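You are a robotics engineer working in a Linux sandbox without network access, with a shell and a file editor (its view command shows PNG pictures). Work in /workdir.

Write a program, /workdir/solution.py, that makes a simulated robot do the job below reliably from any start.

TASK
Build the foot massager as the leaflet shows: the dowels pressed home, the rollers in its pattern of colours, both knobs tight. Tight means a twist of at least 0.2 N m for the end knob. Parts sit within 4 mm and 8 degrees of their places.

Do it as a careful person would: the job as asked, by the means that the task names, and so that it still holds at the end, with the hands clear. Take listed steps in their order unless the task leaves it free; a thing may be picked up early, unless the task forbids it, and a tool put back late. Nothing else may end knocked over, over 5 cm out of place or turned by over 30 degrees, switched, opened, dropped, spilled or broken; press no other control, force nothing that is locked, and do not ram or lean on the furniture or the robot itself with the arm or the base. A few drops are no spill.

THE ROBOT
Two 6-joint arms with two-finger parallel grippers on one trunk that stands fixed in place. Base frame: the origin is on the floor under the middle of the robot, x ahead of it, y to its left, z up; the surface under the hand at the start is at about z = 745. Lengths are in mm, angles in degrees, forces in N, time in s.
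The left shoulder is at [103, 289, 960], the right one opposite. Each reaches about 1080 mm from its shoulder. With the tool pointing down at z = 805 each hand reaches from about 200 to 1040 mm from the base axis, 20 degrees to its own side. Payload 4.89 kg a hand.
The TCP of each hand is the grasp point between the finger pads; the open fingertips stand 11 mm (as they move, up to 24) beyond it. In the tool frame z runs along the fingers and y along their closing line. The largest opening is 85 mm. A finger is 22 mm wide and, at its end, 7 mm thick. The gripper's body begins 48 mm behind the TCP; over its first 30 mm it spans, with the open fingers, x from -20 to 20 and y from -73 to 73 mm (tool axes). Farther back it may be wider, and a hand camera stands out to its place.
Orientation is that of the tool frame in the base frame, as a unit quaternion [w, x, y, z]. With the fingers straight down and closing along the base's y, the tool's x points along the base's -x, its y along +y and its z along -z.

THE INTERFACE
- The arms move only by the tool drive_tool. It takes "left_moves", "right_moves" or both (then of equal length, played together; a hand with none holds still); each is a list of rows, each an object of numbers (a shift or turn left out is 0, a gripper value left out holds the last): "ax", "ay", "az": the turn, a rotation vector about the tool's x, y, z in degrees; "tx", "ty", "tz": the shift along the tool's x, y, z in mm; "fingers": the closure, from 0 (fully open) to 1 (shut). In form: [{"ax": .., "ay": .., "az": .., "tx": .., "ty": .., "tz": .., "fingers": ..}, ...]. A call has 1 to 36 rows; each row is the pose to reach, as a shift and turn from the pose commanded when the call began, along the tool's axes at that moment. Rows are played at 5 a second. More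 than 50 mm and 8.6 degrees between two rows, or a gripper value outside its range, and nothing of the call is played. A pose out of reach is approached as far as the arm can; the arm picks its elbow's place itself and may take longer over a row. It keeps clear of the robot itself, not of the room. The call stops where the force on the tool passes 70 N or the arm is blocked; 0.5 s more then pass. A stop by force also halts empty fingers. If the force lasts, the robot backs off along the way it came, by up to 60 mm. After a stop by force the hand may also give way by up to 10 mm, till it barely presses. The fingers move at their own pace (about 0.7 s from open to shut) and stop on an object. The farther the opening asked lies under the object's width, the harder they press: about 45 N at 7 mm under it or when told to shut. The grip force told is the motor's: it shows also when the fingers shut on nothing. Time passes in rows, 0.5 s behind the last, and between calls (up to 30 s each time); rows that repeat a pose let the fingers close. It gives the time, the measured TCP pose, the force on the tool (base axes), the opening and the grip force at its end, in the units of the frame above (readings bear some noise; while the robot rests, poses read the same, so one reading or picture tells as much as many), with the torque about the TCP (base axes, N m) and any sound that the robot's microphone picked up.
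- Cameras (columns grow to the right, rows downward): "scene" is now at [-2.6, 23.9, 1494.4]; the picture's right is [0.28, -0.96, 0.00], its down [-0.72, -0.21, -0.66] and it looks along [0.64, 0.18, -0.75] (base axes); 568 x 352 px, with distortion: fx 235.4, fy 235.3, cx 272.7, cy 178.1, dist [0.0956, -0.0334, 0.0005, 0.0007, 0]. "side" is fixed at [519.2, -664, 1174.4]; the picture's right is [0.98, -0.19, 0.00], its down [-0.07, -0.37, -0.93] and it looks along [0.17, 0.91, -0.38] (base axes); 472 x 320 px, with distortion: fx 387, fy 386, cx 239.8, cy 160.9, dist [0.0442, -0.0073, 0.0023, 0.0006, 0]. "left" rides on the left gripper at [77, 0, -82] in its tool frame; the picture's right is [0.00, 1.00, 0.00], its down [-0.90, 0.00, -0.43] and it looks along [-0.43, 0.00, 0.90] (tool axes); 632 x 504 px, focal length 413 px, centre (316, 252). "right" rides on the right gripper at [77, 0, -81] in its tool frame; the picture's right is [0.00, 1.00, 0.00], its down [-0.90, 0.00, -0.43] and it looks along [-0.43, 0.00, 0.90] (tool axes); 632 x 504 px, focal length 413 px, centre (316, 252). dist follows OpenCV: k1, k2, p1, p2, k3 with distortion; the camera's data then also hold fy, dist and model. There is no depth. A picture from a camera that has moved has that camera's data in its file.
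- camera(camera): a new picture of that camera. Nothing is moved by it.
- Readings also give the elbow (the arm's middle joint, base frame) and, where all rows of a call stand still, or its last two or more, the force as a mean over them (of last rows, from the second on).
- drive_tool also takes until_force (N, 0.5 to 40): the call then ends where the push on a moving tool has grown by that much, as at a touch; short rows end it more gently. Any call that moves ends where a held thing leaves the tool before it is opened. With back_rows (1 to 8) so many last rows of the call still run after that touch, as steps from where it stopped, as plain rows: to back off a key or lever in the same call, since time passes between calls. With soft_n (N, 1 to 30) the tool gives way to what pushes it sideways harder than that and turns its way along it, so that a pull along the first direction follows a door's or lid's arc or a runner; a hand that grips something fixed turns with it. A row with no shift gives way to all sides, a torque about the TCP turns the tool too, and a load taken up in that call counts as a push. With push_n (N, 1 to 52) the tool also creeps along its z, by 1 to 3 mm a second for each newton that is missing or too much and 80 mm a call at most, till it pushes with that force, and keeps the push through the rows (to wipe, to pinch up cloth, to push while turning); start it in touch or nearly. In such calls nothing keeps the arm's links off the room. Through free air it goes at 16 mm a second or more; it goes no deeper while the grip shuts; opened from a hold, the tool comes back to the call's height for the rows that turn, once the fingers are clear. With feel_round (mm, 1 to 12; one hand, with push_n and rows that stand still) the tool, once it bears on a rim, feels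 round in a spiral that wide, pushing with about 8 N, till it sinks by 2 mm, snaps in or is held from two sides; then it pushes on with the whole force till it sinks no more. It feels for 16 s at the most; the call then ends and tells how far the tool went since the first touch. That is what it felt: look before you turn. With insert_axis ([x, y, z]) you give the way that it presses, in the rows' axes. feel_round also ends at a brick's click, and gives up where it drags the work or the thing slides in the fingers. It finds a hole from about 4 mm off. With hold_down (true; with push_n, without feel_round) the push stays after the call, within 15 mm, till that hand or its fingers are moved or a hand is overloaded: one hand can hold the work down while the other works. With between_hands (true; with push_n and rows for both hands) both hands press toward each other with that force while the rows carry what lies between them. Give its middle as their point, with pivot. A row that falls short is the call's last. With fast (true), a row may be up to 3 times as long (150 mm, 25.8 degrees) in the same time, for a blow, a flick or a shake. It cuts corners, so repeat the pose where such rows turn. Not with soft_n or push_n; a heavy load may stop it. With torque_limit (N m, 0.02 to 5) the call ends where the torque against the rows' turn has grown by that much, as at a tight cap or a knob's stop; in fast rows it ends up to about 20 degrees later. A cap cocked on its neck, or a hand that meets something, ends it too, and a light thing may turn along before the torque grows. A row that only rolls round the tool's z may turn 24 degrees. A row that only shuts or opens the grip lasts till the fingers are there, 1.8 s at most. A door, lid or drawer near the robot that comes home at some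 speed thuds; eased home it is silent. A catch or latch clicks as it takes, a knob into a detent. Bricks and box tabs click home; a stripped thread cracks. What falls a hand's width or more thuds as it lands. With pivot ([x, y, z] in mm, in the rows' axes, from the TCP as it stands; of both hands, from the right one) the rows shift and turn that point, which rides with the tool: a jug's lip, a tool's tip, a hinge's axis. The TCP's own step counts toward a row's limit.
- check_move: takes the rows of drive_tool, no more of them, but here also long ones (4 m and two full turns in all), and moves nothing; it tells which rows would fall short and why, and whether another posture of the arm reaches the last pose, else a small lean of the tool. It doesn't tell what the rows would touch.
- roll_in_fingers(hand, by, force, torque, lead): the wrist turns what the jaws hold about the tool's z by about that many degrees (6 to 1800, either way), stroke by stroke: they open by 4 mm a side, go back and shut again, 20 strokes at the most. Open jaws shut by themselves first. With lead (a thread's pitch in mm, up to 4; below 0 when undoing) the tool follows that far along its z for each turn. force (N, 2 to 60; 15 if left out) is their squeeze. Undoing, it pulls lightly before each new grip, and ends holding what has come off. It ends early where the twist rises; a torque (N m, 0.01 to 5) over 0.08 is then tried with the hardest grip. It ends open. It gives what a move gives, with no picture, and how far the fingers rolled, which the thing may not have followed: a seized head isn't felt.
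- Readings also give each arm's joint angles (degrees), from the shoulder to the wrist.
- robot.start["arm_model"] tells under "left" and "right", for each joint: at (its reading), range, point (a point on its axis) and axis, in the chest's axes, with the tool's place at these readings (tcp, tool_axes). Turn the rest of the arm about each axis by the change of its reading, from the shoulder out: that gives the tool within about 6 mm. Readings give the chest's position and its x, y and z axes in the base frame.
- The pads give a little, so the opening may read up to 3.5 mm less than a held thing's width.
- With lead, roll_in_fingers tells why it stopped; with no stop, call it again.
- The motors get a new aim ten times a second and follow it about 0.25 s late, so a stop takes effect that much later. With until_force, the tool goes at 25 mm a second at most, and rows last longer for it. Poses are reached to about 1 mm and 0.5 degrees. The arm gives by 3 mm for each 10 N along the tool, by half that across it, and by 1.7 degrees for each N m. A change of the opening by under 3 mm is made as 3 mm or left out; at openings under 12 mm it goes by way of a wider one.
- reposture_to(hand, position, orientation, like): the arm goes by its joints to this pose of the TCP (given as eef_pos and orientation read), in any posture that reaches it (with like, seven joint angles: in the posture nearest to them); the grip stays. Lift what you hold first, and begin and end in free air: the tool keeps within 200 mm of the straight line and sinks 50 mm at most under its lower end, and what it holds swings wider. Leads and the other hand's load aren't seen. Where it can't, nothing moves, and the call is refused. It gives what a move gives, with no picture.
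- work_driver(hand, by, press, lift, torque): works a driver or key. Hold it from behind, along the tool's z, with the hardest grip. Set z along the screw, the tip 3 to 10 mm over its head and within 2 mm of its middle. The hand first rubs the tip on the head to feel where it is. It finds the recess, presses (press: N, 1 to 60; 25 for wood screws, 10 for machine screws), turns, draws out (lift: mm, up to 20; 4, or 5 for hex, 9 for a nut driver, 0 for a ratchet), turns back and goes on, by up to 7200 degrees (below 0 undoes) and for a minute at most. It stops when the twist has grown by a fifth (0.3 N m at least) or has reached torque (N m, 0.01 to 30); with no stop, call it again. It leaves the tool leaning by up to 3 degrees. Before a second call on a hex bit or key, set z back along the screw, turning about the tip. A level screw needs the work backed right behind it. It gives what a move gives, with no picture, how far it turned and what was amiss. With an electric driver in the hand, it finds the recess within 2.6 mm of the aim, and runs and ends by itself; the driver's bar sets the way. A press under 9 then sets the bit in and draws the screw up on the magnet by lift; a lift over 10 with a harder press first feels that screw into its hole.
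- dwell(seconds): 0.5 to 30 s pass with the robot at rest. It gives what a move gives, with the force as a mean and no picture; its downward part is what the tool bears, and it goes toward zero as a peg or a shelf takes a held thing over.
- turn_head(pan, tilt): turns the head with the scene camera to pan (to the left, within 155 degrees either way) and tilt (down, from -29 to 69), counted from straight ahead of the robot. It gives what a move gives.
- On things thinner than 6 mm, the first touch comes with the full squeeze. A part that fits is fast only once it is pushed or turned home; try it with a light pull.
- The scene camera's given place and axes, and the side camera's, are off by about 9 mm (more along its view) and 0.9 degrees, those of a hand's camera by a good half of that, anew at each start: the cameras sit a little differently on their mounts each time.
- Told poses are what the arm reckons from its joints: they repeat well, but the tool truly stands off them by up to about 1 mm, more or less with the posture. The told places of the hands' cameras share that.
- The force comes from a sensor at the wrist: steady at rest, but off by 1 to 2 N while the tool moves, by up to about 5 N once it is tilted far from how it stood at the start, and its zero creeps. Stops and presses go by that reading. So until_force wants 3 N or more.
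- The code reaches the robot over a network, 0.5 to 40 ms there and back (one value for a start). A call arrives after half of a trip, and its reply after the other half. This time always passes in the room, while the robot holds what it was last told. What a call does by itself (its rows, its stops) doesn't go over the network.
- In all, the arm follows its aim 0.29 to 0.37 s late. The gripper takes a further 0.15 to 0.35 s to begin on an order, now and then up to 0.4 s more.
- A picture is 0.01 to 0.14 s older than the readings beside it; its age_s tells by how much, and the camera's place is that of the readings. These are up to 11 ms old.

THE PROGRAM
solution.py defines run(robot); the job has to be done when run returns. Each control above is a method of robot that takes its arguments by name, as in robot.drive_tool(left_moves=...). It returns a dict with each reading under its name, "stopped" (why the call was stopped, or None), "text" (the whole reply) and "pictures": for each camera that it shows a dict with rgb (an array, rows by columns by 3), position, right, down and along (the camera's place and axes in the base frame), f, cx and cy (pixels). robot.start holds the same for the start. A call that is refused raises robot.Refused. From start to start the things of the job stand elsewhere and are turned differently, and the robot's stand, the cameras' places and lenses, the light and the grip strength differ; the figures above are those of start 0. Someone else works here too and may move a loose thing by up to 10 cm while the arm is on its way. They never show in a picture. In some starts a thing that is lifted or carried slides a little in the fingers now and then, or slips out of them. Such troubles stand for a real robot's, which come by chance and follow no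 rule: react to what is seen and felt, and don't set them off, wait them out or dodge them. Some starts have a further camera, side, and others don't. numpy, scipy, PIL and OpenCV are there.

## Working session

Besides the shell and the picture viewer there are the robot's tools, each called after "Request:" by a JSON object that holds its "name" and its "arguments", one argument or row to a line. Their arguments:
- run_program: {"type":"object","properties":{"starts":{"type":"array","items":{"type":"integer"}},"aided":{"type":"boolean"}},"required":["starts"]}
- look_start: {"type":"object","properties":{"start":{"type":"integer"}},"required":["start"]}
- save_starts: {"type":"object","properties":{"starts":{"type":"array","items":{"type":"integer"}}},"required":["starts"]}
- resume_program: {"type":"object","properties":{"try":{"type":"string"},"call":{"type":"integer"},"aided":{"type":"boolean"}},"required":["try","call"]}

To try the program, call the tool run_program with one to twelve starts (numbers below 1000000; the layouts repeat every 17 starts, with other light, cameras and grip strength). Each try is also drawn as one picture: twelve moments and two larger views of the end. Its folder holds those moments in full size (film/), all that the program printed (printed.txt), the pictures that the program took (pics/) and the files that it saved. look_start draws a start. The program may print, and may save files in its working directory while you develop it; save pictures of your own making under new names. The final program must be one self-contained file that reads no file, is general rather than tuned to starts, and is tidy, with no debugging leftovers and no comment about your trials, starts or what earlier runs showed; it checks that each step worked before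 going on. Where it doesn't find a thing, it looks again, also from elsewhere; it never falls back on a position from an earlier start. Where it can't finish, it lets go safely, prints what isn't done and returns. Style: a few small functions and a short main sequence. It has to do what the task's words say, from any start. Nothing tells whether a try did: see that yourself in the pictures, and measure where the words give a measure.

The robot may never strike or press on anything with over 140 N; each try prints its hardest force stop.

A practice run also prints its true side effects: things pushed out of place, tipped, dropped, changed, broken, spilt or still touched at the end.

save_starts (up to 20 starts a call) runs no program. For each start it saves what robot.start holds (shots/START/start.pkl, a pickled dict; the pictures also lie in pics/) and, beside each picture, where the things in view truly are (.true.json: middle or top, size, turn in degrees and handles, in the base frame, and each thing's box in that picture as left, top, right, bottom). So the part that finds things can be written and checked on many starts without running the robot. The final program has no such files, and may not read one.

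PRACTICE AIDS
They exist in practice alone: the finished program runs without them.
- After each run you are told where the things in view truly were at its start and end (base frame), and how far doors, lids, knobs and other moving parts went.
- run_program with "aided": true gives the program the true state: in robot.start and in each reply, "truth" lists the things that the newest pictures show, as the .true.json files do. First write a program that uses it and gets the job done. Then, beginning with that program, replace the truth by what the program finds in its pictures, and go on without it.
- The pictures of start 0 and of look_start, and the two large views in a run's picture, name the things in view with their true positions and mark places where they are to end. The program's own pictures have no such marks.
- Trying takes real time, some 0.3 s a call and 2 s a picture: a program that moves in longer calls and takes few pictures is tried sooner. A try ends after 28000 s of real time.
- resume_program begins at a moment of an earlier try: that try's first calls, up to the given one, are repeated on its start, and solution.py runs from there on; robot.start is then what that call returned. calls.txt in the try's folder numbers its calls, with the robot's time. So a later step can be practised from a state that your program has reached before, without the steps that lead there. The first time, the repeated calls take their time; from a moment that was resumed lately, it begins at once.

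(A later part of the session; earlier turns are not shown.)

```bash
cd /workdir && cat src/a_head.py src/b_vision.py
```

```text
"""Builds the foot massager: dowels, rollers in the leaflet's pattern, side rail, knobs.

Lengths are in mm, angles in degrees, forces in N. A pose is a 4 x 4 matrix; that of a part
has its origin in the middle of the underside, with z up.
"""
import math
from collections import namedtuple
from contextlib import suppress
from copy import copy
from itertools import islice, product

import cv2
import numpy as np
from scipy.optimize import least_squares
from scipy.spatial.transform import Rotation

UP = np.array([0., 0., 1.])
TABLE = 745.
DOWELS, RODS = (27, -27), (81, -81)                     # along the frame, left one first
BASE_TOP, SHOULDER, DOWEL_TOP, ROD_TOP = 16, 138, 150, 164      # above the table
TIP = 3.4                                               # the radius of a rod's threaded end
REACH = 807                                             # from a shoulder to the end of its forearm
STUDDED_LAYERS = [('brown', 'red'), ('red', 'brown')] * 2
RIBBED_LAYERS = [('ribbed', 'ribbed')] * 3


class Setback(Exception):
    """A step went wrong in a way that a fresh look and another attempt may put right."""


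# ---------------------------------------------------------------- geometry

def wrap(angle):
    return (angle + 180) % 360 - 180


def heading(angle):
    return np.array([math.cos(math.radians(angle)), math.sin(math.radians(angle)), 0.])


def azimuth(vector):
    return math.degrees(math.atan2(vector[1], vector[0]))


def pose(place=(0, 0, 0), turn=(0, 0, 0)):
    """The pose at a place, turned by a rotation vector."""
    matrix = np.eye(4)
    matrix[:3, :3], matrix[:3, 3] = cv2.Rodrigues(np.radians(np.array(turn, float)))[0], place
    return matrix


def change_of(matrix):
    """The shift and the rotation vector of a pose."""
    return np.r_[matrix[:3, 3], Rotation.from_matrix(matrix[:3, :3]).as_rotvec(degrees=True)]


def inverse(matrix):
    return np.linalg.inv(matrix)


def carry(matrix, points):
    return np.asarray(points) @ matrix[:3, :3].T + matrix[:3, 3]


def place_of(matrix):
    return matrix[:3, 3].copy()


def yaw_of(matrix):
    return azimuth(matrix[:3, 0])


def circle(radius, z, x=0):
    return np.array([radius * heading(a) + [x, 0, z] for a in range(0, 360, 10)])


def cylinder(radius, bottom, top, x=0):
    return np.vstack([circle(radius, bottom, x), circle(radius, top, x)])


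def slab(length, width, radius, z):
    corner = np.array([radius * heading(a) + [length / 2 - radius, width / 2 - radius, z] for a in (0, 30, 60, 90)])
    return np.vstack([corner * [i, j, 1] for i, j in product((1, -1), repeat=2)])


def box(*spans):
    return np.array(list(product(*spans)), float)


# ---------------------------------------------------------------- pictures

def told_pose(data):
    camera = pose(data['position'])
    camera[:3, :3] = np.column_stack([data['right'], data['down'], data['along']])
    return camera


class Picture:
    """A camera picture with its pose and its colours relative to the green table top."""

    def __init__(self, data, mount, tool=pose()):
        self.data, self.tool, self.pose = data, tool, tool @ mount
        self.rgb = cv2.GaussianBlur(data['rgb'].astype('f4'), (0, 0), .8)
        red, green, blue = cv2.split(cv2.GaussianBlur(self.rgb, (0, 0), .9) + 3)
        warm, cold = np.log(red / green), np.log(blue / green)
        lit = (green > np.percentile(green, 30)) & (cold < .15)
        top = lit & (warm < np.percentile(warm[lit], 8) + .07)
        self.warm, self.cold = warm - np.median(warm[top]), cold - np.median(cold[top])
        self.light = green / np.median(green[top])
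        around = cv2.morphologyEx(np.minimum(self.light, 1), cv2.MORPH_CLOSE, np.ones((61, 61)))
        self.table = ((self.warm < .11) & (self.cold < .2) & (self.light > .5 * around)).astype('f4')
        self.shown = np.ones_like(self.table)

    def pixels(self, points):
        """Where points given in the camera's own frame appear."""
        ray = points[..., :2] / np.maximum(points[..., 2:], 1)
        if 'dist' in self.data:
            square = np.minimum((ray ** 2).sum(-1, keepdims=True), 2.2)
            ray = ray * (1 + self.data['dist'][0] * square + self.data['dist'][1] * square ** 2)
        return ray * self.data['f'] + [self.data['cx'] - .5, self.data['cy'] - .5]

    def project(self, points):
        return self.pixels(carry(inverse(self.pose), points))

    def at(self, layer, points):
        return sample(layer, self.project(points))

    def without(self, bodies):
        """The same picture, with what lies in line with some convex bodies marked as not shown."""
        masked = copy(self)
        masked.shown = self.shown.copy()
        for body in bodies:
            cv2.fillConvexPoly(masked.shown, cv2.convexHull(self.project(body).clip(-9000, 9000).astype('i4')), 0)
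        return masked


def sample(layer, pixels, how=cv2.INTER_LINEAR):
    return cv2.remap(layer, np.atleast_2d(pixels).reshape(-1, pixels.shape[-2], 2).astype('f4'), None, how)


# An outline is a convex body with the mix of red, green and blue that is greater inside than around it.
BRIGHT, HOLE, DARK, WARM, GREEN, ANY = (1, 0, 0), (-1, 0, 0), (0, -1, 0), (2, -2, 0), (-2, 2, 0), None
Edge = namedtuple('Edge', 'points normals pixels tried')


def trace(picture, in_camera, body, cue, reach):
    """Finds the edge of a body within some pixels of where it is expected."""
    corners = picture.pixels(carry(in_camera, body))
    ring = cv2.convexHull(corners.astype('f4'), returnPoints=False)[:, 0]
    ring = np.r_[ring, ring[0]]
    way = np.r_[0, np.cumsum(np.linalg.norm(np.diff(corners[ring], axis=0), axis=1))]
    stops = np.linspace(0, way[-1], int(np.clip(way[-1] / 2.5, 16, 240)), endpoint=False)
    side = np.searchsorted(way, stops, 'right') - 1
    share = ((stops - way[side]) / np.diff(way)[side])[:, None]
    points = body[ring[side]] * (1 - share) + body[ring[side + 1]] * share
    normals = np.diff(corners[ring], axis=0)[side, ::-1] * [1, -1] / np.diff(way)[side, None]
    steps = np.arange(-reach - 1.5, reach + 1.6, .5)
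    expected = picture.pixels(carry(in_camera, points))
    lines = expected[:, None] + normals[:, None] * steps[:, None]
    rgb = sample(picture.rgb, lines, cv2.INTER_CUBIC)
    fall = (rgb[:, :-4] - rgb[:, 4:]) / (rgb.mean((1, 2), keepdims=True) + 10)
    fall = fall @ cue if cue else np.linalg.norm(fall, axis=2) / 1.5
    low, mid, high = fall[:, :-2], fall[:, 1:-1], fall[:, 2:]
    peaks = mid * (mid > .08) * (mid >= low) * (mid >= high) * np.exp(-.5 * (steps[3:-3] / reach) ** 2)
    best = np.arange(len(stops)), peaks.argmax(1)
    offset = steps[3:-3][best[1]] + .25 * (low - high)[best] / np.minimum((low + high - 2 * mid)[best], -1e-6)
    shown = sample(picture.shown, lines, cv2.INTER_NEAREST).all(1)
    good = shown & (peaks[best] > 0)
    return Edge(points[good], normals[good], (expected + normals * offset[:, None])[good], shown.sum())


def fit(views, placing, spread, reaches):
    """Fits unknowns of the given spread, so that the outlines of each (picture, outlines) meet its edges.

    placing(unknowns) gives the pose of each view's outlines in its camera.
    Returns the unknowns and, for each view and outline, how many edge points agree and how many were tried.
    """
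    spread = np.array(spread, float)
    x = np.zeros(len(spread))

    def misses(x):
        return [[((picture.pixels(carry(placed, edge.points)) - edge.pixels) * edge.normals).sum(1) for edge in found]
                for (picture, _), placed, found in zip(views, placing(x * spread), edges)]

    def cost(x):
        miss = np.concatenate([part for view in misses(x) for part in view]) * 4 / reach
        return np.r_[np.sign(miss) * np.sqrt(np.log1p(miss ** 2)), 2 * x]

    for reach in reaches:
        edges = [[trace(picture, placed, body, cue, reach) for body, cue in outlines]
                 for (picture, outlines), placed in zip(views, placing(x * spread))]
        x = least_squares(cost, x, method='lm', xtol=1e-4, ftol=1e-4).x
    return x * spread, [np.array([[(abs(miss) < 1.3).sum(), edge.tried] for miss, edge in zip(*view)])
                        for view in zip(misses(x), edges)]


def locate(views, guess, spread, reaches=(8, 4, 2)):
    """Refines a pose (spread: shift and turn in its own axes); also tells what share of its outlines is seen."""
    if not views:
        return guess, 0
    free = np.flatnonzero(spread)
    cameras = [inverse(picture.pose) for picture, _ in views]

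    def moved(x):
        change = np.zeros(6)
        change[free] = x
        return guess @ pose(change[:3], change[3:])

    x, counts = fit(views, lambda x: cameras @ moved(x), np.array(spread)[free], reaches)
    agreed, tried = np.vstack(counts).sum(0)
    return moved(x), agreed / max(tried, 30)
```

```bash
cd /workdir && cat src/c_parts.py
```

```text
# ---------------------------------------------------------------- the parts

# A part is held where its axis, at grip_height, crosses the pads so far behind the fingertips.
# It can be held alike at every turn by its symmetry.
Kind = namedtuple('Kind', 'length width height grip_height pad symmetry outlines in_hand on_frame')


def peg(radius, bottom, top, chamfer, x=0):
    return np.vstack([cylinder(radius, bottom + chamfer, top - chamfer, x), cylinder(radius - chamfer, bottom, top, x)])


def roller(height, radius):
    body = np.vstack([cylinder(18.3, 0, height), cylinder(radius, 3.6, height - 3.6)])
    bore = circle(6.5, height - 1.1), HOLE
    return Kind(39, 39, height, height - 10, 10, 15, [(body, WARM), bore], [(body, ANY), bore], [(circle(18.3, height), ANY)])


def plank(*holes):
    top = slab(226, 54, 20, 16)
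    rims, whole = [circle(radius, 16, x) for radius, places in holes for x in places], (np.vstack([top, top - 16 * UP]), WARM)
    dark, green = ([(rim, cue) for rim in rims] for cue in (HOLE, GREEN))
    return Kind(226, 54, 16, 13, 10, 180, [(top, BRIGHT)] + dark, [whole] + green, [whole] + dark)


KNOB = np.vstack([cylinder(14.3, 0, 19), circle(12.5, 21), circle(5, 23)])
KINDS = {
    'frame': plank((6.2, DOWELS)), 'rail': plank((6.8, DOWELS), (4.8, RODS)),
    'stand': Kind(100, 50, 27, 0, 0, 180, [(slab(100, 50, 5, 27), BRIGHT)], [], []),
    'dowel': Kind(12, 12, 143, 127, 16, 15, *([(peg(6, bottom, 143, 2), ANY)] for bottom in (22, 0, 8))),
    'knob': Kind(28, 28, 22, 15, 10, 15, *([(KNOB, cue)] for cue in (DARK, ANY, ANY))),
    'ribbed': roller(40, 20.2), 'red': roller(30, 19.5), 'brown': roller(30, 19.5),
}
CELL = 2.5


def toppled(kind, quarters):
    """The pose of a round part that has fallen over by quarter turns, its top toward x."""
    upright = KINDS[kind]
    middle = (upright.width if quarters == 1 else upright.height) / 2
    return pose(UP * middle, (0, 90 * quarters, 0)) @ pose(-UP * upright.height / 2)


def fallen_kind(kind, quarters):
    _, width, height = KINDS[kind][:3]
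    body, cue = (KINDS[kind] if kind == 'knob' else roller(height, width / 2)).outlines[0]
    outlines = [[(carry(toppled(kind, quarters), body), cue)]] * 3
    if quarters == 2:
        return Kind(width, width, height, height / 2, 7, 15, *outlines)
    return Kind(height, width, width, width / 2, 7, 360 if kind == 'knob' else 180, *outlines)


class Part:
    """A part at a pose; fallen counts the quarter turns by which it is not upright."""

    def __init__(self, kind, where, fallen=0):
        self.kind, self.pose, self.fallen, self.share = kind, where, fallen, 0
        vars(self).update((fallen_kind(kind, fallen) if fallen else KINDS[kind])._asdict())
        self.oblong = self.length != self.width

    @property
    def place(self):
        return place_of(self.pose)

    def regarded(self, turn):
        """The same part with its axes turned by quarters, so that one that lies can also be held by its ends."""
        other, change = copy(self), pose(turn=UP * turn)
        other.pose, other.outlines = self.pose @ change, [(carry(inverse(change), body), cue) for body, cue in self.outlines]
        if turn % 180:
            other.length, other.width = self.width, self.length
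        return other

    def body(self, margin):
        if not self.oblong:
            return cylinder(self.width / 2 + margin, -margin, self.height + margin)
        return np.vstack([slab(self.length + 2 * margin, self.width + 2 * margin, 10, z) for z in (0, self.height)])

    def spine(self):
        """Points along the middle of the underside."""
        half = max(self.length - self.width, 0) / 2
        return np.outer(np.linspace(-half, half, 1 + int(half / 10)), (1, 0, 0))

    def posts(self):
        """The part as upright cylinders: x, y, radius, top."""
        radius = self.width / 2 + 3 * self.oblong
        return [[x, y, radius, z + self.height] for x, y, z in carry(self.pose, self.spine())]

    def colour(self, pictures):
        """The colour of the part's top. A sheen pales it, so the warmest view decides on red."""
        ring = carry(self.pose, circle(min(12, .3 * self.width), self.height))
        tones = np.median([[picture.at(layer, ring) for layer in (picture.warm, picture.cold, picture.light)]
                           for picture in pictures], axis=(2, 3))
        warm, cold, light = np.median(tones, 0)
        if tones[:, 0].max() > .7:
            return 'red' if cold > -.2 else 'other'
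        if light - 3 * cold > 1.07 and .2 < warm < .48 and cold < -.05:
            return 'wood'
        return 'other' if abs(cold) > .27 or light > .9 else 'brown' if warm > .29 else 'black'

    def confirmed(self, pictures, reaches=(8, 4, 2)):
        """Sets the pose right by the part's edges in pictures, if enough of them are there."""
        spread = (5, 5, 0, 0, 0, self.oblong * (15 if self.fallen else 3))
        found, self.share = locate([(picture, self.outlines) for picture in pictures], self.pose, spread, reaches)
        if self.share > .52:
            self.pose = found
        return bool(self.share > .52)


def grid(table, depths, alongs, z=0):
    return carry(table, np.stack(np.meshgrid(depths, alongs, [z], indexing='ij'), -1)[:, :, 0])


def find_table(pictures, yaws):
    """The pose of the table's front left corner: x runs to the back, y to the left, where the wall is."""
    depths, alongs = np.arange(100, 1400, 5.), np.arange(-1200, 1200, 5.)
    layers = [(picture, picture.table * picture.shown, np.minimum(picture.light, 1) ** 2) for picture in pictures]

    def front(yaw):
        points = grid(pose(UP * TABLE, UP * yaw), depths, alongs)
        green = np.max([picture.at(table * light, points) for picture, table, light in layers], 0).sum(1)
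        rise = green[3:] - green[:-3]
        return rise.max(), yaw, depths[rise.argmax()] + 7.5

    _, yaw, depth = max(map(front, yaws))
    level = pose(UP * TABLE, UP * yaw)
    points = grid(level, depth + np.arange(15, 400, 5.), alongs)
    green = np.max([picture.at(table, points) for picture, table, _ in layers], 0).mean(0)
    drop = green[:-3] - green[3:] + np.convolve(green, np.r_[-np.ones(20), np.ones(20)] / 20, 'same')[2:-1]
    return level @ pose((depth, alongs[drop.argmax()] + 7.5, 0))


def kit_middle(picture, table):
    """How far along the table the wooden things lie."""
    alongs = np.arange(-1800, 0, 5.)
    points = grid(table, np.arange(20, 420, 5.), alongs, 16)
    wood = (picture.at(picture.warm, points) > .3) & (picture.at(picture.cold, points) < -.1)
    return np.median(alongs[np.nonzero(wood)[1]])


def outside(points, length, width):
    """How far points lie outside a disc or a rounded oblong."""
    radius = width / 2 if length == width else 14
    beyond = abs(points[..., :2]) - [length / 2 - radius, width / 2 - radius]
    return np.linalg.norm(np.maximum(beyond, 0), axis=-1) - radius


def footprint(length, width, yaw):
    """A map template that rewards something solid of that size with bare table around it."""
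    steps = np.arange(-(size := int(length / 2 / CELL) + 6), size + 1) * CELL
    gap = outside(grid(pose(turn=-UP * yaw), steps, steps), length, width)
    inside, around = (gap < -2) & (gap > -12), (gap > 3) & (gap < 10)
    return (inside / inside.sum() - around / around.sum()).astype('f4')


class Survey:
    """A top view of the table, made from several pictures."""

    def __init__(self, pictures, table, middle):
        self.pictures, self.yaw = pictures, yaw_of(table)
        self.points = grid(table, np.arange(0, 560, CELL), np.arange(middle - 620, min(middle + 620, 0), CELL))
        self.seen = np.any([picture.at(picture.shown, self.points) > .99 for picture in pictures], 0)

    def solid(self, height):
        """The cells where no picture shows bare table, neither at its level nor through that height."""
        bare = [picture.at(picture.table * picture.shown, self.points + UP * z) > .5
                for picture in self.pictures for z in (0, height)]
        return self.seen & ~np.any(bare, 0)

    def beside(self, part):
        """How far each cell lies outside a part."""
        return outside(carry(inverse(part.pose), self.points), part.length, part.width)

    def candidates(self, kind, known, least=.55):
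        """Parts of a kind where its footprint fits the map, clear of known parts, the best fit first."""
        length, width, height = KINDS[kind][:3]
        solid, yaws = self.solid(height - 3).astype('f4'), range(0, 180, 3) if length > width else [0]
        scores = np.array([cv2.filter2D(solid, -1, footprint(length, width, yaw), borderType=cv2.BORDER_CONSTANT)
                           for yaw in yaws])
        for part in known:
            scores[:, self.beside(part) < width / 2 - 4] = 0
        while scores.max() > least:
            turn, row, column = np.unravel_index(scores.argmax(), scores.shape)
            part = Part(kind, pose(self.points[row, column], UP * (self.yaw + yaws[turn])))
            scores[:, self.beside(part) < width / 2 - 4] = 0
            if self.showing(part):
                yield part

    def showing(self, part):
        top = carry(part.pose, circle(10, part.height))
        return [picture for picture in self.pictures if picture.at(picture.shown, top).mean() > .7]

    def loose_parts(self, planks):
        parts = []
        for stand in self.candidates('stand', planks):
            if stand.colour(self.showing(stand)) == 'wood' and stand.confirmed(self.showing(stand)):
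                dowels = [Part('dowel', stand.pose @ pose((x, 0, 4))) for x in (-27, 27)]
                parts = [stand] + [dowel for dowel in dowels if dowel.confirmed(self.showing(stand))]
                break
        for shape, kinds in (('red', {'red': 'red', 'brown': 'brown', 'wood': 'ribbed'}), ('knob', {'black': 'knob'})):
            for found in self.candidates(shape, planks + parts):
                kind = kinds.get(found.colour(self.showing(found)))
                if kind and (part := self.as_it_lies(kind, found.pose)):
                    parts.append(part)
        return parts

    def as_it_lies(self, kind, where):
        """A round part at about a place, upright or fallen over, whichever fits the pictures best; or None."""
        upright = Part(kind, where)
        pictures = self.showing(upright)
        parts = [upright] * upright.confirmed(pictures)
        if upright.share < .8:
            guesses = [Part(kind, where @ pose(turn=UP * yaw), 1) for yaw in range(0, fallen_kind(kind, 1).symmetry, 30)]
            guesses += [Part(kind, where, 2)] * (kind == 'knob')
            parts += [part for part in guesses if part.confirmed(pictures, (8, 4, 2, 2)) and part.share > upright.share + .08]
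        parts = [part for part in parts if kind != 'knob' or part.share > .62]
        return max(parts, key=lambda part: part.share, default=None)

    def strangers(self, parts):
        """Whatever else stands on the table, as upright cylinders. Broad things are leaflets, which lean back."""
        solid = self.solid(13) & np.all([self.beside(part) > 16 for part in parts], 0)
        solid = cv2.morphologyEx(solid.astype('u1'), cv2.MORPH_OPEN, np.ones((5, 5)))
        broad = cv2.dilate(cv2.erode(solid | ~self.seen, np.ones((30, 30))), np.ones((34, 34)))
        slope = np.minimum(8 + 1.8 * CELL * cv2.distanceTransform(broad, cv2.DIST_L2, 3), 280)
        tops = TABLE + np.where(broad, slope, np.where(self.solid(45), 125, 40))
        posts = np.dstack([self.points[..., :2], np.full(tops.shape, 5.), tops])
        return posts[::4, ::4][solid[::4, ::4] > 0]


def open_fingers(steady, mount):
    """A hand's picture as taken from a mount, with the outlines of the open finger pads."""
    knuckles = [box((-15, 15), (side * inner, side * 80), (front, -60))
                for side in (1, -1) for inner, front in ((38, -22), (54, 2))]
    tip = [(sign * (8 + 2.8 * math.cos(a)), 8 + 2.8 * math.sin(a)) for a in np.linspace(0, 1.57, 5) for sign in (1, -1)]
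    pads = [(np.array([[x, side * y, z] for x, z in tip + [(10.8, -26), (-10.8, -26)] for y in (42.75, 49.3)]), DARK)
            for side in (1, -1)]
    steady.pose = mount
    return steady.without(knuckles), pads


def by_fingers(steady, mount):
    """Shifts a camera's mount to where it sees the finger pads; also tells how many of their edge points agree."""
    shift, counts = fit([open_fingers(steady, mount)], lambda x: [inverse(mount @ pose(x))], (6, 6, 10), (30, 15, 6, 3))
    return mount @ pose(shift), counts[0][:, 0].min()


def remount(pictures, mount):
    for picture in pictures:
        picture.pose = picture.tool @ mount
    return mount


def calibrate(pictures, mount, table, middle):
    """How a hand camera truly sits on its tool, from the planks' edges and those of its own open fingers."""
    steady = Picture(dict(pictures[0].data, rgb=np.percentile([picture.data['rgb'] for picture in pictures], 70, axis=0)), mount)
    guesses = box((-8, 0, 8), (-8, 0, 8), (-14, 0, 14))
    told = mount  # DEV
    mount = remount(pictures, max((by_fingers(steady, mount @ pose(guess)) for guess in guesses), key=lambda fit: fit[1])[0])
    shift = place_of(inverse(told) @ mount)  # DEV
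    chart = Survey(pictures, table, middle)
    planks = [plank for plank in chart.candidates('frame', [], .5) if plank.colour(chart.showing(plank)) == 'wood'][:2]
    sights = [(picture, n) for picture in pictures for n, plank in enumerate(planks)
              if picture.at(picture.shown, carry(plank.pose, plank.outlines[0][0])).mean() > .45]
    if len(sights) < 2:
        raise Setback('a hand camera saw too little to be calibrated')
    in_tool = np.array([inverse(picture.tool) @ planks[n].pose for picture, n in sights])

    def placing(x):
        shifts = np.array([pose((dx, dy, x[6]), UP * yaw) for dx, dy, yaw in x[7:].reshape(-1, 3)])
        return inverse(mount @ pose(x[:3], x[3:6])) @ np.r_[[pose()], in_tool @ shifts[[n for _, n in sights]]]

    views = [open_fingers(steady, mount)] + [(picture, planks[n].outlines) for picture, n in sights]
    x, counts = fit(views, placing, [3, 3, 3, .8, .8, .8, 1] + [10, 10, 2] * len(planks), (16, 12, 6, 3, 2))
    agreed, tried = np.sum([count.sum(0) for count in counts], 0)
    say('  calib', len(planks), len(sights), shift.round(1), x.round(1), round(agreed / tried, 2), counts[0].sum(0))  # DEV
    if agreed < .6 * tried:
        raise Setback('a hand camera could not be calibrated')
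    return remount(pictures, mount @ pose(x[:3], x[3:6]))
```

```bash
cd /workdir && cat src/d_arm.py src/e_bench.py
```

```text
# ---------------------------------------------------------------- the arms

def tool_pose(place, yaw, tilt):
    """Fingers down, the camera behind them as seen along yaw; a tilt below 0 points them ahead."""
    return pose(place, UP * yaw) @ pose(turn=(0, 180 + tilt, 0))


def yaw_and_tilt(tool):
    yaw = azimuth(tool[:3, 1]) - 90
    return yaw, -math.degrees(math.asin(np.clip(tool[:3, 2] @ heading(yaw), -1, 1)))


def raised(matrix, by):
    return pose(UP * by) @ matrix


def fingertip(gap):
    """How far the fingertips stand beyond the TCP."""
    return np.interp(gap, (12, 40, 68, 85), (24, 22.5, 17, 11))


def grip_on(part, tilt):
    """The pose of an upright part in a tool that holds it with that tilt."""
    angle = math.radians(tilt)
    height = max(part.grip_height, 2.5 + part.pad * math.cos(angle) + 11 * abs(math.sin(angle)))
    return inverse(tool_pose(UP * height, 0, tilt) @ pose(UP * (part.pad - fingertip(part.width))))


def viewpoint(point, yaw, tilt, height):
    """The tool pose at a height from which the camera sees a point well clear of the fingers."""
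    tool = tool_pose(UP * height, yaw, tilt)
    camera, ray = carry(tool, (77, 0, -82)), tool[:3, :3] @ (-.233, 0, .972)
    return pose(point - camera - ray * (point[2] - camera[2]) / ray[2]) @ tool


def hand_spheres(gap):
    """The gripper, its camera and the wrist as spheres in the tool frame: x, y, z, radius."""
    tip, half = fingertip(gap), gap / 2
    finger = [(half + 4.5, tip - 5, 5), (half + 7, tip - 16, 7), (half + 7, tip - 28, 7),
              (half + 13, tip - 38, 10), (half + 21, tip - 49, 12)]
    return np.array([(x * (12 - radius / 2), side * y, z, radius) for y, z, radius in finger
                     for x in (-.65, .65) for side in (1, -1)]
                    + [(0, y, -68, 21) for y in (-42, -21, 0, 21, 42)] + [(0, y, -88, 21) for y in (-50, 50)]
                    + [(-40, y, z, 18) for y in (-15, 15) for z in (-98, -112)] + [(55, 0, -110, 18), (81, 0, -100, 26)]
                    + [(0, 0, -108, 32), (0, 0, -135, 40), (0, 0, -180, 45), (0, 0, -242, 62)])


class Arm:
    def __init__(self, robot, side, table):
        self.robot, self.side, self.sign, self.table = robot, side, 1 if side == 'left' else -1, table
        self.base = np.add(robot.start['arm_model'][side]['point'][0], robot.start['chest position'])
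        self.held = self.grip = self.first_grip = self.tilt = None
        self.heard = ''
        self.read(robot.start)
        self.mount, self.mount_error = inverse(self.tool) @ told_pose(robot.start['pictures'][side]), 8

    def read(self, reply):
        self.tool = pose(reply[self.side + '_eef_pos'])
        self.tool[:3, :3] = Rotation.from_quat(np.roll(reply[self.side + '_orientation'], -1)).as_matrix()
        self.gap = reply[self.side + '_finger_gap']
        self.force, self.moment = np.array(reply[self.side + '_force']), np.array(reply[self.side + '_moment'])
        self.stopped = reply.get('stopped') or next((key for key in reply if 'leant on' in key), None)
        self.heard += str(reply.get('heard') or '')

    def posture(self, tools):
        """For tool poses: three points along the wrist's housing, how far the arm stretches, and the wrist's roll."""
        along, wrist = tools[..., :3, 2], tools[..., :3, 3] - 242 * tools[..., :3, 2] - self.base
        swing = np.arctan2(wrist[..., 1], wrist[..., 0]) + self.sign * np.arcsin(
            134 / np.maximum(np.hypot(wrist[..., 0], wrist[..., 1]), 134))
        across = np.stack([-np.sin(swing), np.cos(swing), 0 * swing], -1)
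        link = np.cross(along, across)
        link /= np.linalg.norm(link, axis=-1, keepdims=True)
        housing = np.stack([wrist - 100 * link + self.sign * aside * across for aside in (134, 67, 0)], -2)
        roll = np.degrees(np.arctan2((link * tools[..., :3, 1]).sum(-1), -(link * tools[..., :3, 0]).sum(-1)))
        return self.base + housing, np.linalg.norm(housing[..., 0, :], axis=-1), roll

    def bulk(self, tools, spheres):
        """For tool poses: the centres and radii of the hand's and the wrist's spheres, and their room to the wall."""
        hand = spheres[:, :3] @ tools[:, :3, :3].swapaxes(1, 2) + tools[:, None, :3, 3]
        centres, radii = np.concatenate([hand, self.posture(tools)[0]], 1), np.r_[spheres[:, 3], 70, 60, 68]
        return centres, radii, (-carry(inverse(self.table), centres)[..., 1] - radii).min(1)

    def within_reach(self, tool):
        """A pose, drawn toward the shoulder if the arm is too short for it."""
        while self.posture(tool)[1] > REACH + 2:
            tool = pose(-heading(azimuth(place_of(tool) - self.base))) @ tool
        return tool

    def path(self, goal, step):
        """Poses on the straight way to a goal, turning the way that the wrist allows and swerving from the wall."""
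        start, end = place_of(self.tool), place_of(goal)
        (yaw, tilt), (end_yaw, end_tilt) = yaw_and_tilt(self.tool), yaw_and_tilt(goal)
        housing, _, roll = self.posture(np.array([self.tool, goal]))
        turn = roll[0] - roll[1] + wrap(azimuth(housing[1, 0] - self.base) - azimuth(housing[0, 0] - self.base))
        turn += wrap(end_yaw - yaw - turn)
        rows = math.ceil(max(np.linalg.norm(end - start) / step, math.hypot(turn, end_tilt - tilt) / 7.5, 1))
        poses = np.array([tool_pose(start + (end - start) * t, yaw + turn * t, tilt + (end_tilt - tilt) * t)
                          for t in np.linspace(0, 1, 3 * rows + 1)])
        swerve = 0
        for _ in range(3):
            room = self.bulk(poses, self.spheres())[2]
            lacking = np.maximum(min(room[0], room[-1], 5) - room, 0)
            poses[:, :3, 3] -= np.outer(lacking, self.table[:3, 1])
            swerve += lacking.max()
        return [*map(self.within_reach, poses[3:-1:3] if swerve < 3 else poses[1:-1]), goal]

    def drive(self, rows, **options):
        self.read(self.robot.drive_tool(**{self.side + '_moves': rows}, **options))

    def move(self, goal, gap=None, step=40, **options):
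        """Goes straight to a pose. With until_force, it tells whether it touched something on the way."""
        for _ in range(4):
            poses = self.path(goal, step)
            rows = [dict(zip(('tx', 'ty', 'tz', 'ax', 'ay', 'az'), change_of(shift).tolist()))
                    for shift in inverse(self.tool) @ poses[:35]]
            if gap is not None:
                rows[0]['fingers'] = 1 - gap / 85
            self.drive(rows + rows[-1:], **options)
            self.check_hold()
            arrived = len(poses) == len(rows) and np.linalg.norm(place_of(self.tool) - place_of(goal)) < 4
            if 'until_force' in options and len(poses) == len(rows):
                return bool(self.stopped) or not arrived
            if arrived:
                return False
            if self.stopped:
                break
        raise Setback(f'the {self.side} arm did not get where it should: {self.stopped}')

    def rise(self, height):
        if self.tool[2, 3] < height - 3:
            self.move(self.within_reach(raised(self.tool, height - self.tool[2, 3])))

    def safe_height(self):
        """The TCP height at which the hand and its load pass over everything on the table."""
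        return TABLE + (335 if self.held and self.held.kind == 'dowel' else 240)

    def travel(self, goal, gap=None):
        """Goes up, across and down to a pose."""
        self.rise(self.safe_height())
        self.move(self.within_reach(raised(goal, max(0, self.safe_height() - goal[2, 3]))), gap)
        if goal[2, 3] < self.safe_height():
            self.move(self.within_reach(goal))

    def open(self, gap, lift=0):
        self.held = None
        self.drive([{'fingers': 1 - gap / 85}, {'tz': -lift}])

    def shut(self):
        self.drive([{'fingers': 1.}] * 2)

    def check_hold(self):
        if self.held and self.gap < self.held.width - 6:
            kind, self.held = self.held.kind, None
            raise Setback(f'a {kind} part slipped out of the fingers')

    def load(self):
        """The pose of the held part."""
        return self.tool @ self.grip

    def spheres(self):
        """The hand and what it holds, as spheres in the tool frame."""
        if not self.held:
            return hand_spheres(85)
        load = [[*point, self.held.width / 2] for point in carry(self.grip, self.held.spine())]
        return np.vstack([hand_spheres(self.gap), load])

    def bring(self, goal, **options):
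        """Moves the held part to a pose."""
        return self.move(goal @ inverse(self.grip), **options)

    def line_up(self, goal):
        """Brings the held part to a pose, then corrects what the arm missed."""
        for _ in range(4):
            self.bring(goal)
            if abs(carry(self.load() - goal, self.held.spine()))[:, :2].max() < .4:
                break

    def look(self):
        data = self.robot.camera(camera=self.side)['pictures'][self.side]
        tip, half, margin = fingertip(self.gap), self.gap / 2, self.mount_error
        fingers = [box((-11 - margin, 11 + margin), (side * (half - margin), side * (half + width + margin)),
                       (tip - back + margin, tip - 60))
                   for side in (1, -1) for width, back in ((8, 0), (14, 6), (34, 33), (45, 55))]
        picture = Picture(data, self.mount, self.tool).without(carry(self.tool, body) for body in fingers)
        if self.held:
            self.measure_grip(picture)
            return picture.without([carry(self.load(), self.held.body(2))])
        return picture

    def measure_grip(self, picture):
        """Finds how the held part sits in the fingers. Of a dowel, a picture tells only how it has swung."""
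        middle = pose(UP * self.held.grip_height)
        views = [(picture, [(body - place_of(middle), cue) for body, cue in self.held.in_hand])]
        slides, spread = ([0], (0, 1, 0, .3, 3, 0)) if self.held.kind == 'dowel' else ([0, 7, 14, 21], (3, 1, 3, .3, 3, .3))
        guesses = [(0, (8, 4, 3))] + [(slid, (20, 10, 5, 3)) for slid in slides]
        found, share = max((locate(views, raised(self.load() @ middle, -slid), spread, reaches) for slid, reaches in guesses),
                           key=lambda fit: fit[1])
        say('  grip', self.held.kind, round(share, 2), show(inverse(self.tool @ self.first_grip @ middle) @ found))  # DEV
        if share > .5:
            self.grip = inverse(self.tool) @ found @ inverse(middle)
# ---------------------------------------------------------------- the workplace

Choice = namedtuple('Choice', 'cost tool')
TILTS = (0, -7, 7, -14, 14, -21, 21, -28, 28, -35, 35)


class Bench:
    """The table, the loose parts on it, and the massager as far as it is built."""

    def __init__(self, robot):
        self.robot = robot
        self.working = self.frame = self.strangers = self.sought = None
        self.parts, self.fitted, self.surveys, self.holds_tried = [], [], 0, []
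        scene = Picture(data := robot.start['pictures']['scene'], told_pose(data))
        self.table = find_table([scene], np.arange(-80, 80, 2)) @ pose((0, -25, 0))
        self.middle = kit_middle(scene, self.table)
        self.arms = [Arm(robot, side, self.table) for side in ('left', 'right')]

    # What is where.

    def on_frame(self, part):
        """A fitted part, whose pose is kept relative to the frame, where it now is."""
        return Part(part.kind, self.frame.pose @ part.pose)

    def others(self, part):
        return [other for other in self.parts if not part or np.linalg.norm(other.place - part.place) > 12]

    def posts(self, ignoring=None):
        things = self.others(ignoring) + [self.on_frame(part) for part in self.fitted]
        posts = [post for part in things + [self.frame] for post in part.posts()]
        rods = [[*carry(self.frame.pose, (x, 0, 0))[:2], 6, TABLE + ROD_TOP] for x in RODS]
        return np.vstack([posts, rods, self.strangers])

    def seen_from_above(self, picture, frame, fitted, height):
        """A picture without what the pegs and the fitted parts hide of the frame at some height."""
        bodies = [cylinder(8, 0, ROD_TOP, x) for x in RODS] + [carry(part.pose, part.body(2)) for part in fitted]
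        return picture.without(carry(frame, body.clip((-np.inf, -np.inf, height))) for body in bodies if body[:, 2].max() > height + 5)

    def fit_frame(self, pictures, guess, fitted, reaches=(12, 6, 3, 2)):
        """The frame's pose by its base and by what is uppermost on each peg, and the share of these that is seen."""
        outlines, uppermost = {BASE_TOP: list(KINDS['frame'].outlines), ROD_TOP: []}, {}
        for x in DOWELS + RODS:
            stack = [part for part in fitted if part.kind == 'rail' or part.place[0] == x]
            covers = [part for part in stack if part.kind not in ('dowel', 'knob')][-1:]
            covered = max([BASE_TOP] + [part.place[2] + part.height for part in covers])
            uppermost.update(dict.fromkeys(covers, covered))
            pegs = [(6, covered, SHOULDER), (TIP, max(covered, SHOULDER), ROD_TOP)] if x in RODS else [(6, covered, DOWEL_TOP)] * bool(stack)
            outlines[ROD_TOP] += [(peg(radius, bottom - 1, top, radius / 4, x), ANY) for radius, bottom, top in pegs if top - bottom > 20]
            if x in DOWELS and stack and covered < DOWEL_TOP:
                outlines[ROD_TOP].append((circle(4, DOWEL_TOP, x), BRIGHT))
        for part, height in uppermost.items():
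            outlines.setdefault(height, []).extend((carry(part.pose, body), cue) for body, cue in part.on_frame)
        views = [(self.seen_from_above(picture, guess, fitted, height), outlines[height])
                 for picture in pictures for height in outlines if outlines[height]]
        return locate(views, pose([*guess[:2, 3], TABLE], UP * yaw_of(guess)), (5, 5, .7, 0, 0, 3), reaches)

    def measure_frame(self, pictures, added=()):
        """Sets the frame's pose right, if it is seen about where it was."""
        fitted = self.fitted + list(added)
        found, share = self.fit_frame(pictures, self.frame.pose, fitted)
        if share < .6:
            roughly, _ = self.fit_frame(pictures, self.frame.pose, fitted, (36, 24, 12, 6))
            found, share = max((found, share), self.fit_frame(pictures, roughly, fitted), key=lambda fit: fit[1])
        say('  frame', round(share, 2), show(inverse(self.frame.pose) @ found)[[0, 1, 2, 5]], 'truth', true_frame(found))  # DEV
        if share > .46:
            self.frame.pose = found
        return share > .46

    def costs(self, arm, tools, spheres, posts=np.zeros((0, 4)), reach=REACH):
        """How awkward each tool pose is when come at from above; infinite out of reach or in collision."""
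        tools = np.array(tools)
        housing, stretch, roll = arm.posture(tools)
        centres, radii, wall = arm.bulk(tools, spheres)
        distance = np.linalg.norm(posts[:, :2] - tools[:, :2, 3].mean(0), axis=1)
        posts = posts[distance < np.where(posts[:, 3] > TABLE + 100, 380, 220)]
        aside = np.linalg.norm(centres[:, :, None, :2] - posts[:, :2], axis=-1) - posts[:, 2]
        apart = np.hypot(np.maximum(aside, 0), np.maximum(centres[..., 2:] - posts[:, 3], 0)) - radii[:, None]
        room = np.minimum(wall, apart.min((1, 2), initial=99))
        from_other_arm = np.linalg.norm(housing - arm.base * (1, -1, 1), axis=-1).min(1)
        possible = (room > 1) & (stretch < reach) & (stretch > 260) & (abs(roll) < 165) & (from_other_arm > 380)
        cost = 2 * np.maximum(12 - room, 0) + .3 * np.maximum(stretch - 770, 0) + .02 * abs(roll)
        return np.where(possible, cost, np.inf)

    def best_pose(self, arm, part, tilt, where, view_height, posts):
        """The best way to hold a part at a pose with that tilt, turned as its shape allows."""
        yaws = yaw_of(where) + np.arange(0, 360, part.symmetry)
        tools = np.array([pose(place_of(where), UP * yaw) for yaw in yaws]) @ inverse(grip_on(part, tilt))
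        above = [raised(tool, view_height - tool[2, 3]) for tool in tools]
        spheres = hand_spheres(part.width + 14)
        cost = self.costs(arm, tools, spheres, posts) + self.costs(arm, above, spheres, reach=REACH + 35 * (part.kind == 'rail'))
        return Choice(cost.min() + abs(tilt) / 2, tools[cost.argmin()])

    # Looking.

    def use(self, arm):
        """Gets the other arm out of the way."""
        for idle in self.arms:
            if idle is not arm and self.working in (idle, None):
                self.park(idle)
        self.working = arm
        return arm

    def park(self, arm):
        """Takes a hand up beside the head, where the other arm passes under it."""
        yaws = yaw_of(self.table) + arm.sign * np.arange(10, -61, -10)
        tools = [tool_pose(arm.base + 240 * heading(yaw) + 460 * UP, yaw, 0) for yaw in yaws]
        arm.travel(tools[np.argmin(self.costs(arm, tools, arm.spheres()) + np.arange(len(tools)))])

    def view(self, arm, point, yaw, height=TABLE + 335):
        """A picture of a point from high above, as near to looking along yaw as the arm can."""
        ways = list(product(range(-60, 61, 15), range(0, -36, -7), (0, 60, 120)))
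        tools = [viewpoint(point - short * heading(yaw + turn), yaw + turn, tilt, height) for turn, tilt, short in ways]
        cost = self.costs(arm, tools, arm.spheres()) + abs(np.array(ways)) @ (.4, 1, .5)
        if np.isfinite(cost.min()):
            self.use(arm).travel(tools[cost.argmin()], None if arm.held else 85)
            return arm.look()

    def sweep(self):
        """Each arm's pictures of its half of the kit, from elsewhere each time, and of a sought place from all round."""
        turn, shift = ((0, 0), (25, 40), (-25, -40), (45, -20), (-45, 20))[self.surveys % 5]
        self.surveys += 1
        views = {}
        for arm in self.arms:
            spots = [*carry(self.table, [(depth, min(self.middle + arm.sign * along + shift, -130), 0)
                                         for depth, alongs in ((110, (390, 190, -10)), (330, (-10, 190, 390))) for along in alongs])]
            if self.sought is not None and arm.sign * (carry(inverse(self.table), self.sought)[1] - self.middle) > 0:
                spots += [self.sought + 100 * heading(turn + angle) for angle in range(0, 360, 72)]
            taken = [self.view(arm, spot, yaw_of(self.table) + turn) for spot in spots]
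            views[arm] = [picture for picture in taken if picture]
        return views

    def survey(self):
        """Finds the frame and all loose parts anew; the first time also the cameras' mounts and the table's edges."""
        views = self.sweep()
        pictures = sum(views.values(), [])
        if self.strangers is None:
            for arm in self.arms:
                arm.mount, arm.mount_error = calibrate(views[arm], arm.mount, self.table, self.middle), 1.5
            self.table[:] = find_table(pictures, yaw_of(self.table) + np.arange(-2, 2.1, .5))
        self.find_planks(Survey(pictures, self.table, self.middle))
        chart = Survey([self.seen_from_above(picture, self.frame.pose, self.fitted, BASE_TOP) for picture in pictures],
                       self.table, self.middle)
        self.parts += chart.loose_parts([self.frame] + self.parts)
        self.strangers = chart.strangers([self.frame] + self.parts)
        self.map = chart  # DEV

    def find_planks(self, chart):
        """The frame is the plank that has its rods; another one is the rail."""
        planks, fits = list(islice(chart.candidates('frame', [], .6), 3)), []
        for plank in planks:
            plank.confirmed(chart.showing(plank))
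            if heading(yaw_of(plank.pose)) @ self.table[:3, 1] < 0:
                plank.pose = plank.pose @ pose(turn=UP * 180)
            fits.append((*self.fit_frame(chart.showing(plank), plank.pose, self.fitted), plank))
        say('  planks', [(place_of(f[0]), round(f[1], 2)) for f in fits])  # DEV
        found, share, frame = max(fits, key=lambda fit: fit[1], default=(None, 0, None))
        rails = [Part('rail', plank.pose) for plank in planks if plank is not frame]
        rails = [rail for rail in rails if rail.confirmed(chart.showing(rail))]
        if share < .5 or not (rails or self.fitted):
            raise Setback('the frame and the rail were not both found')
        self.frame, self.parts = Part('frame', found), rails[:1]
```

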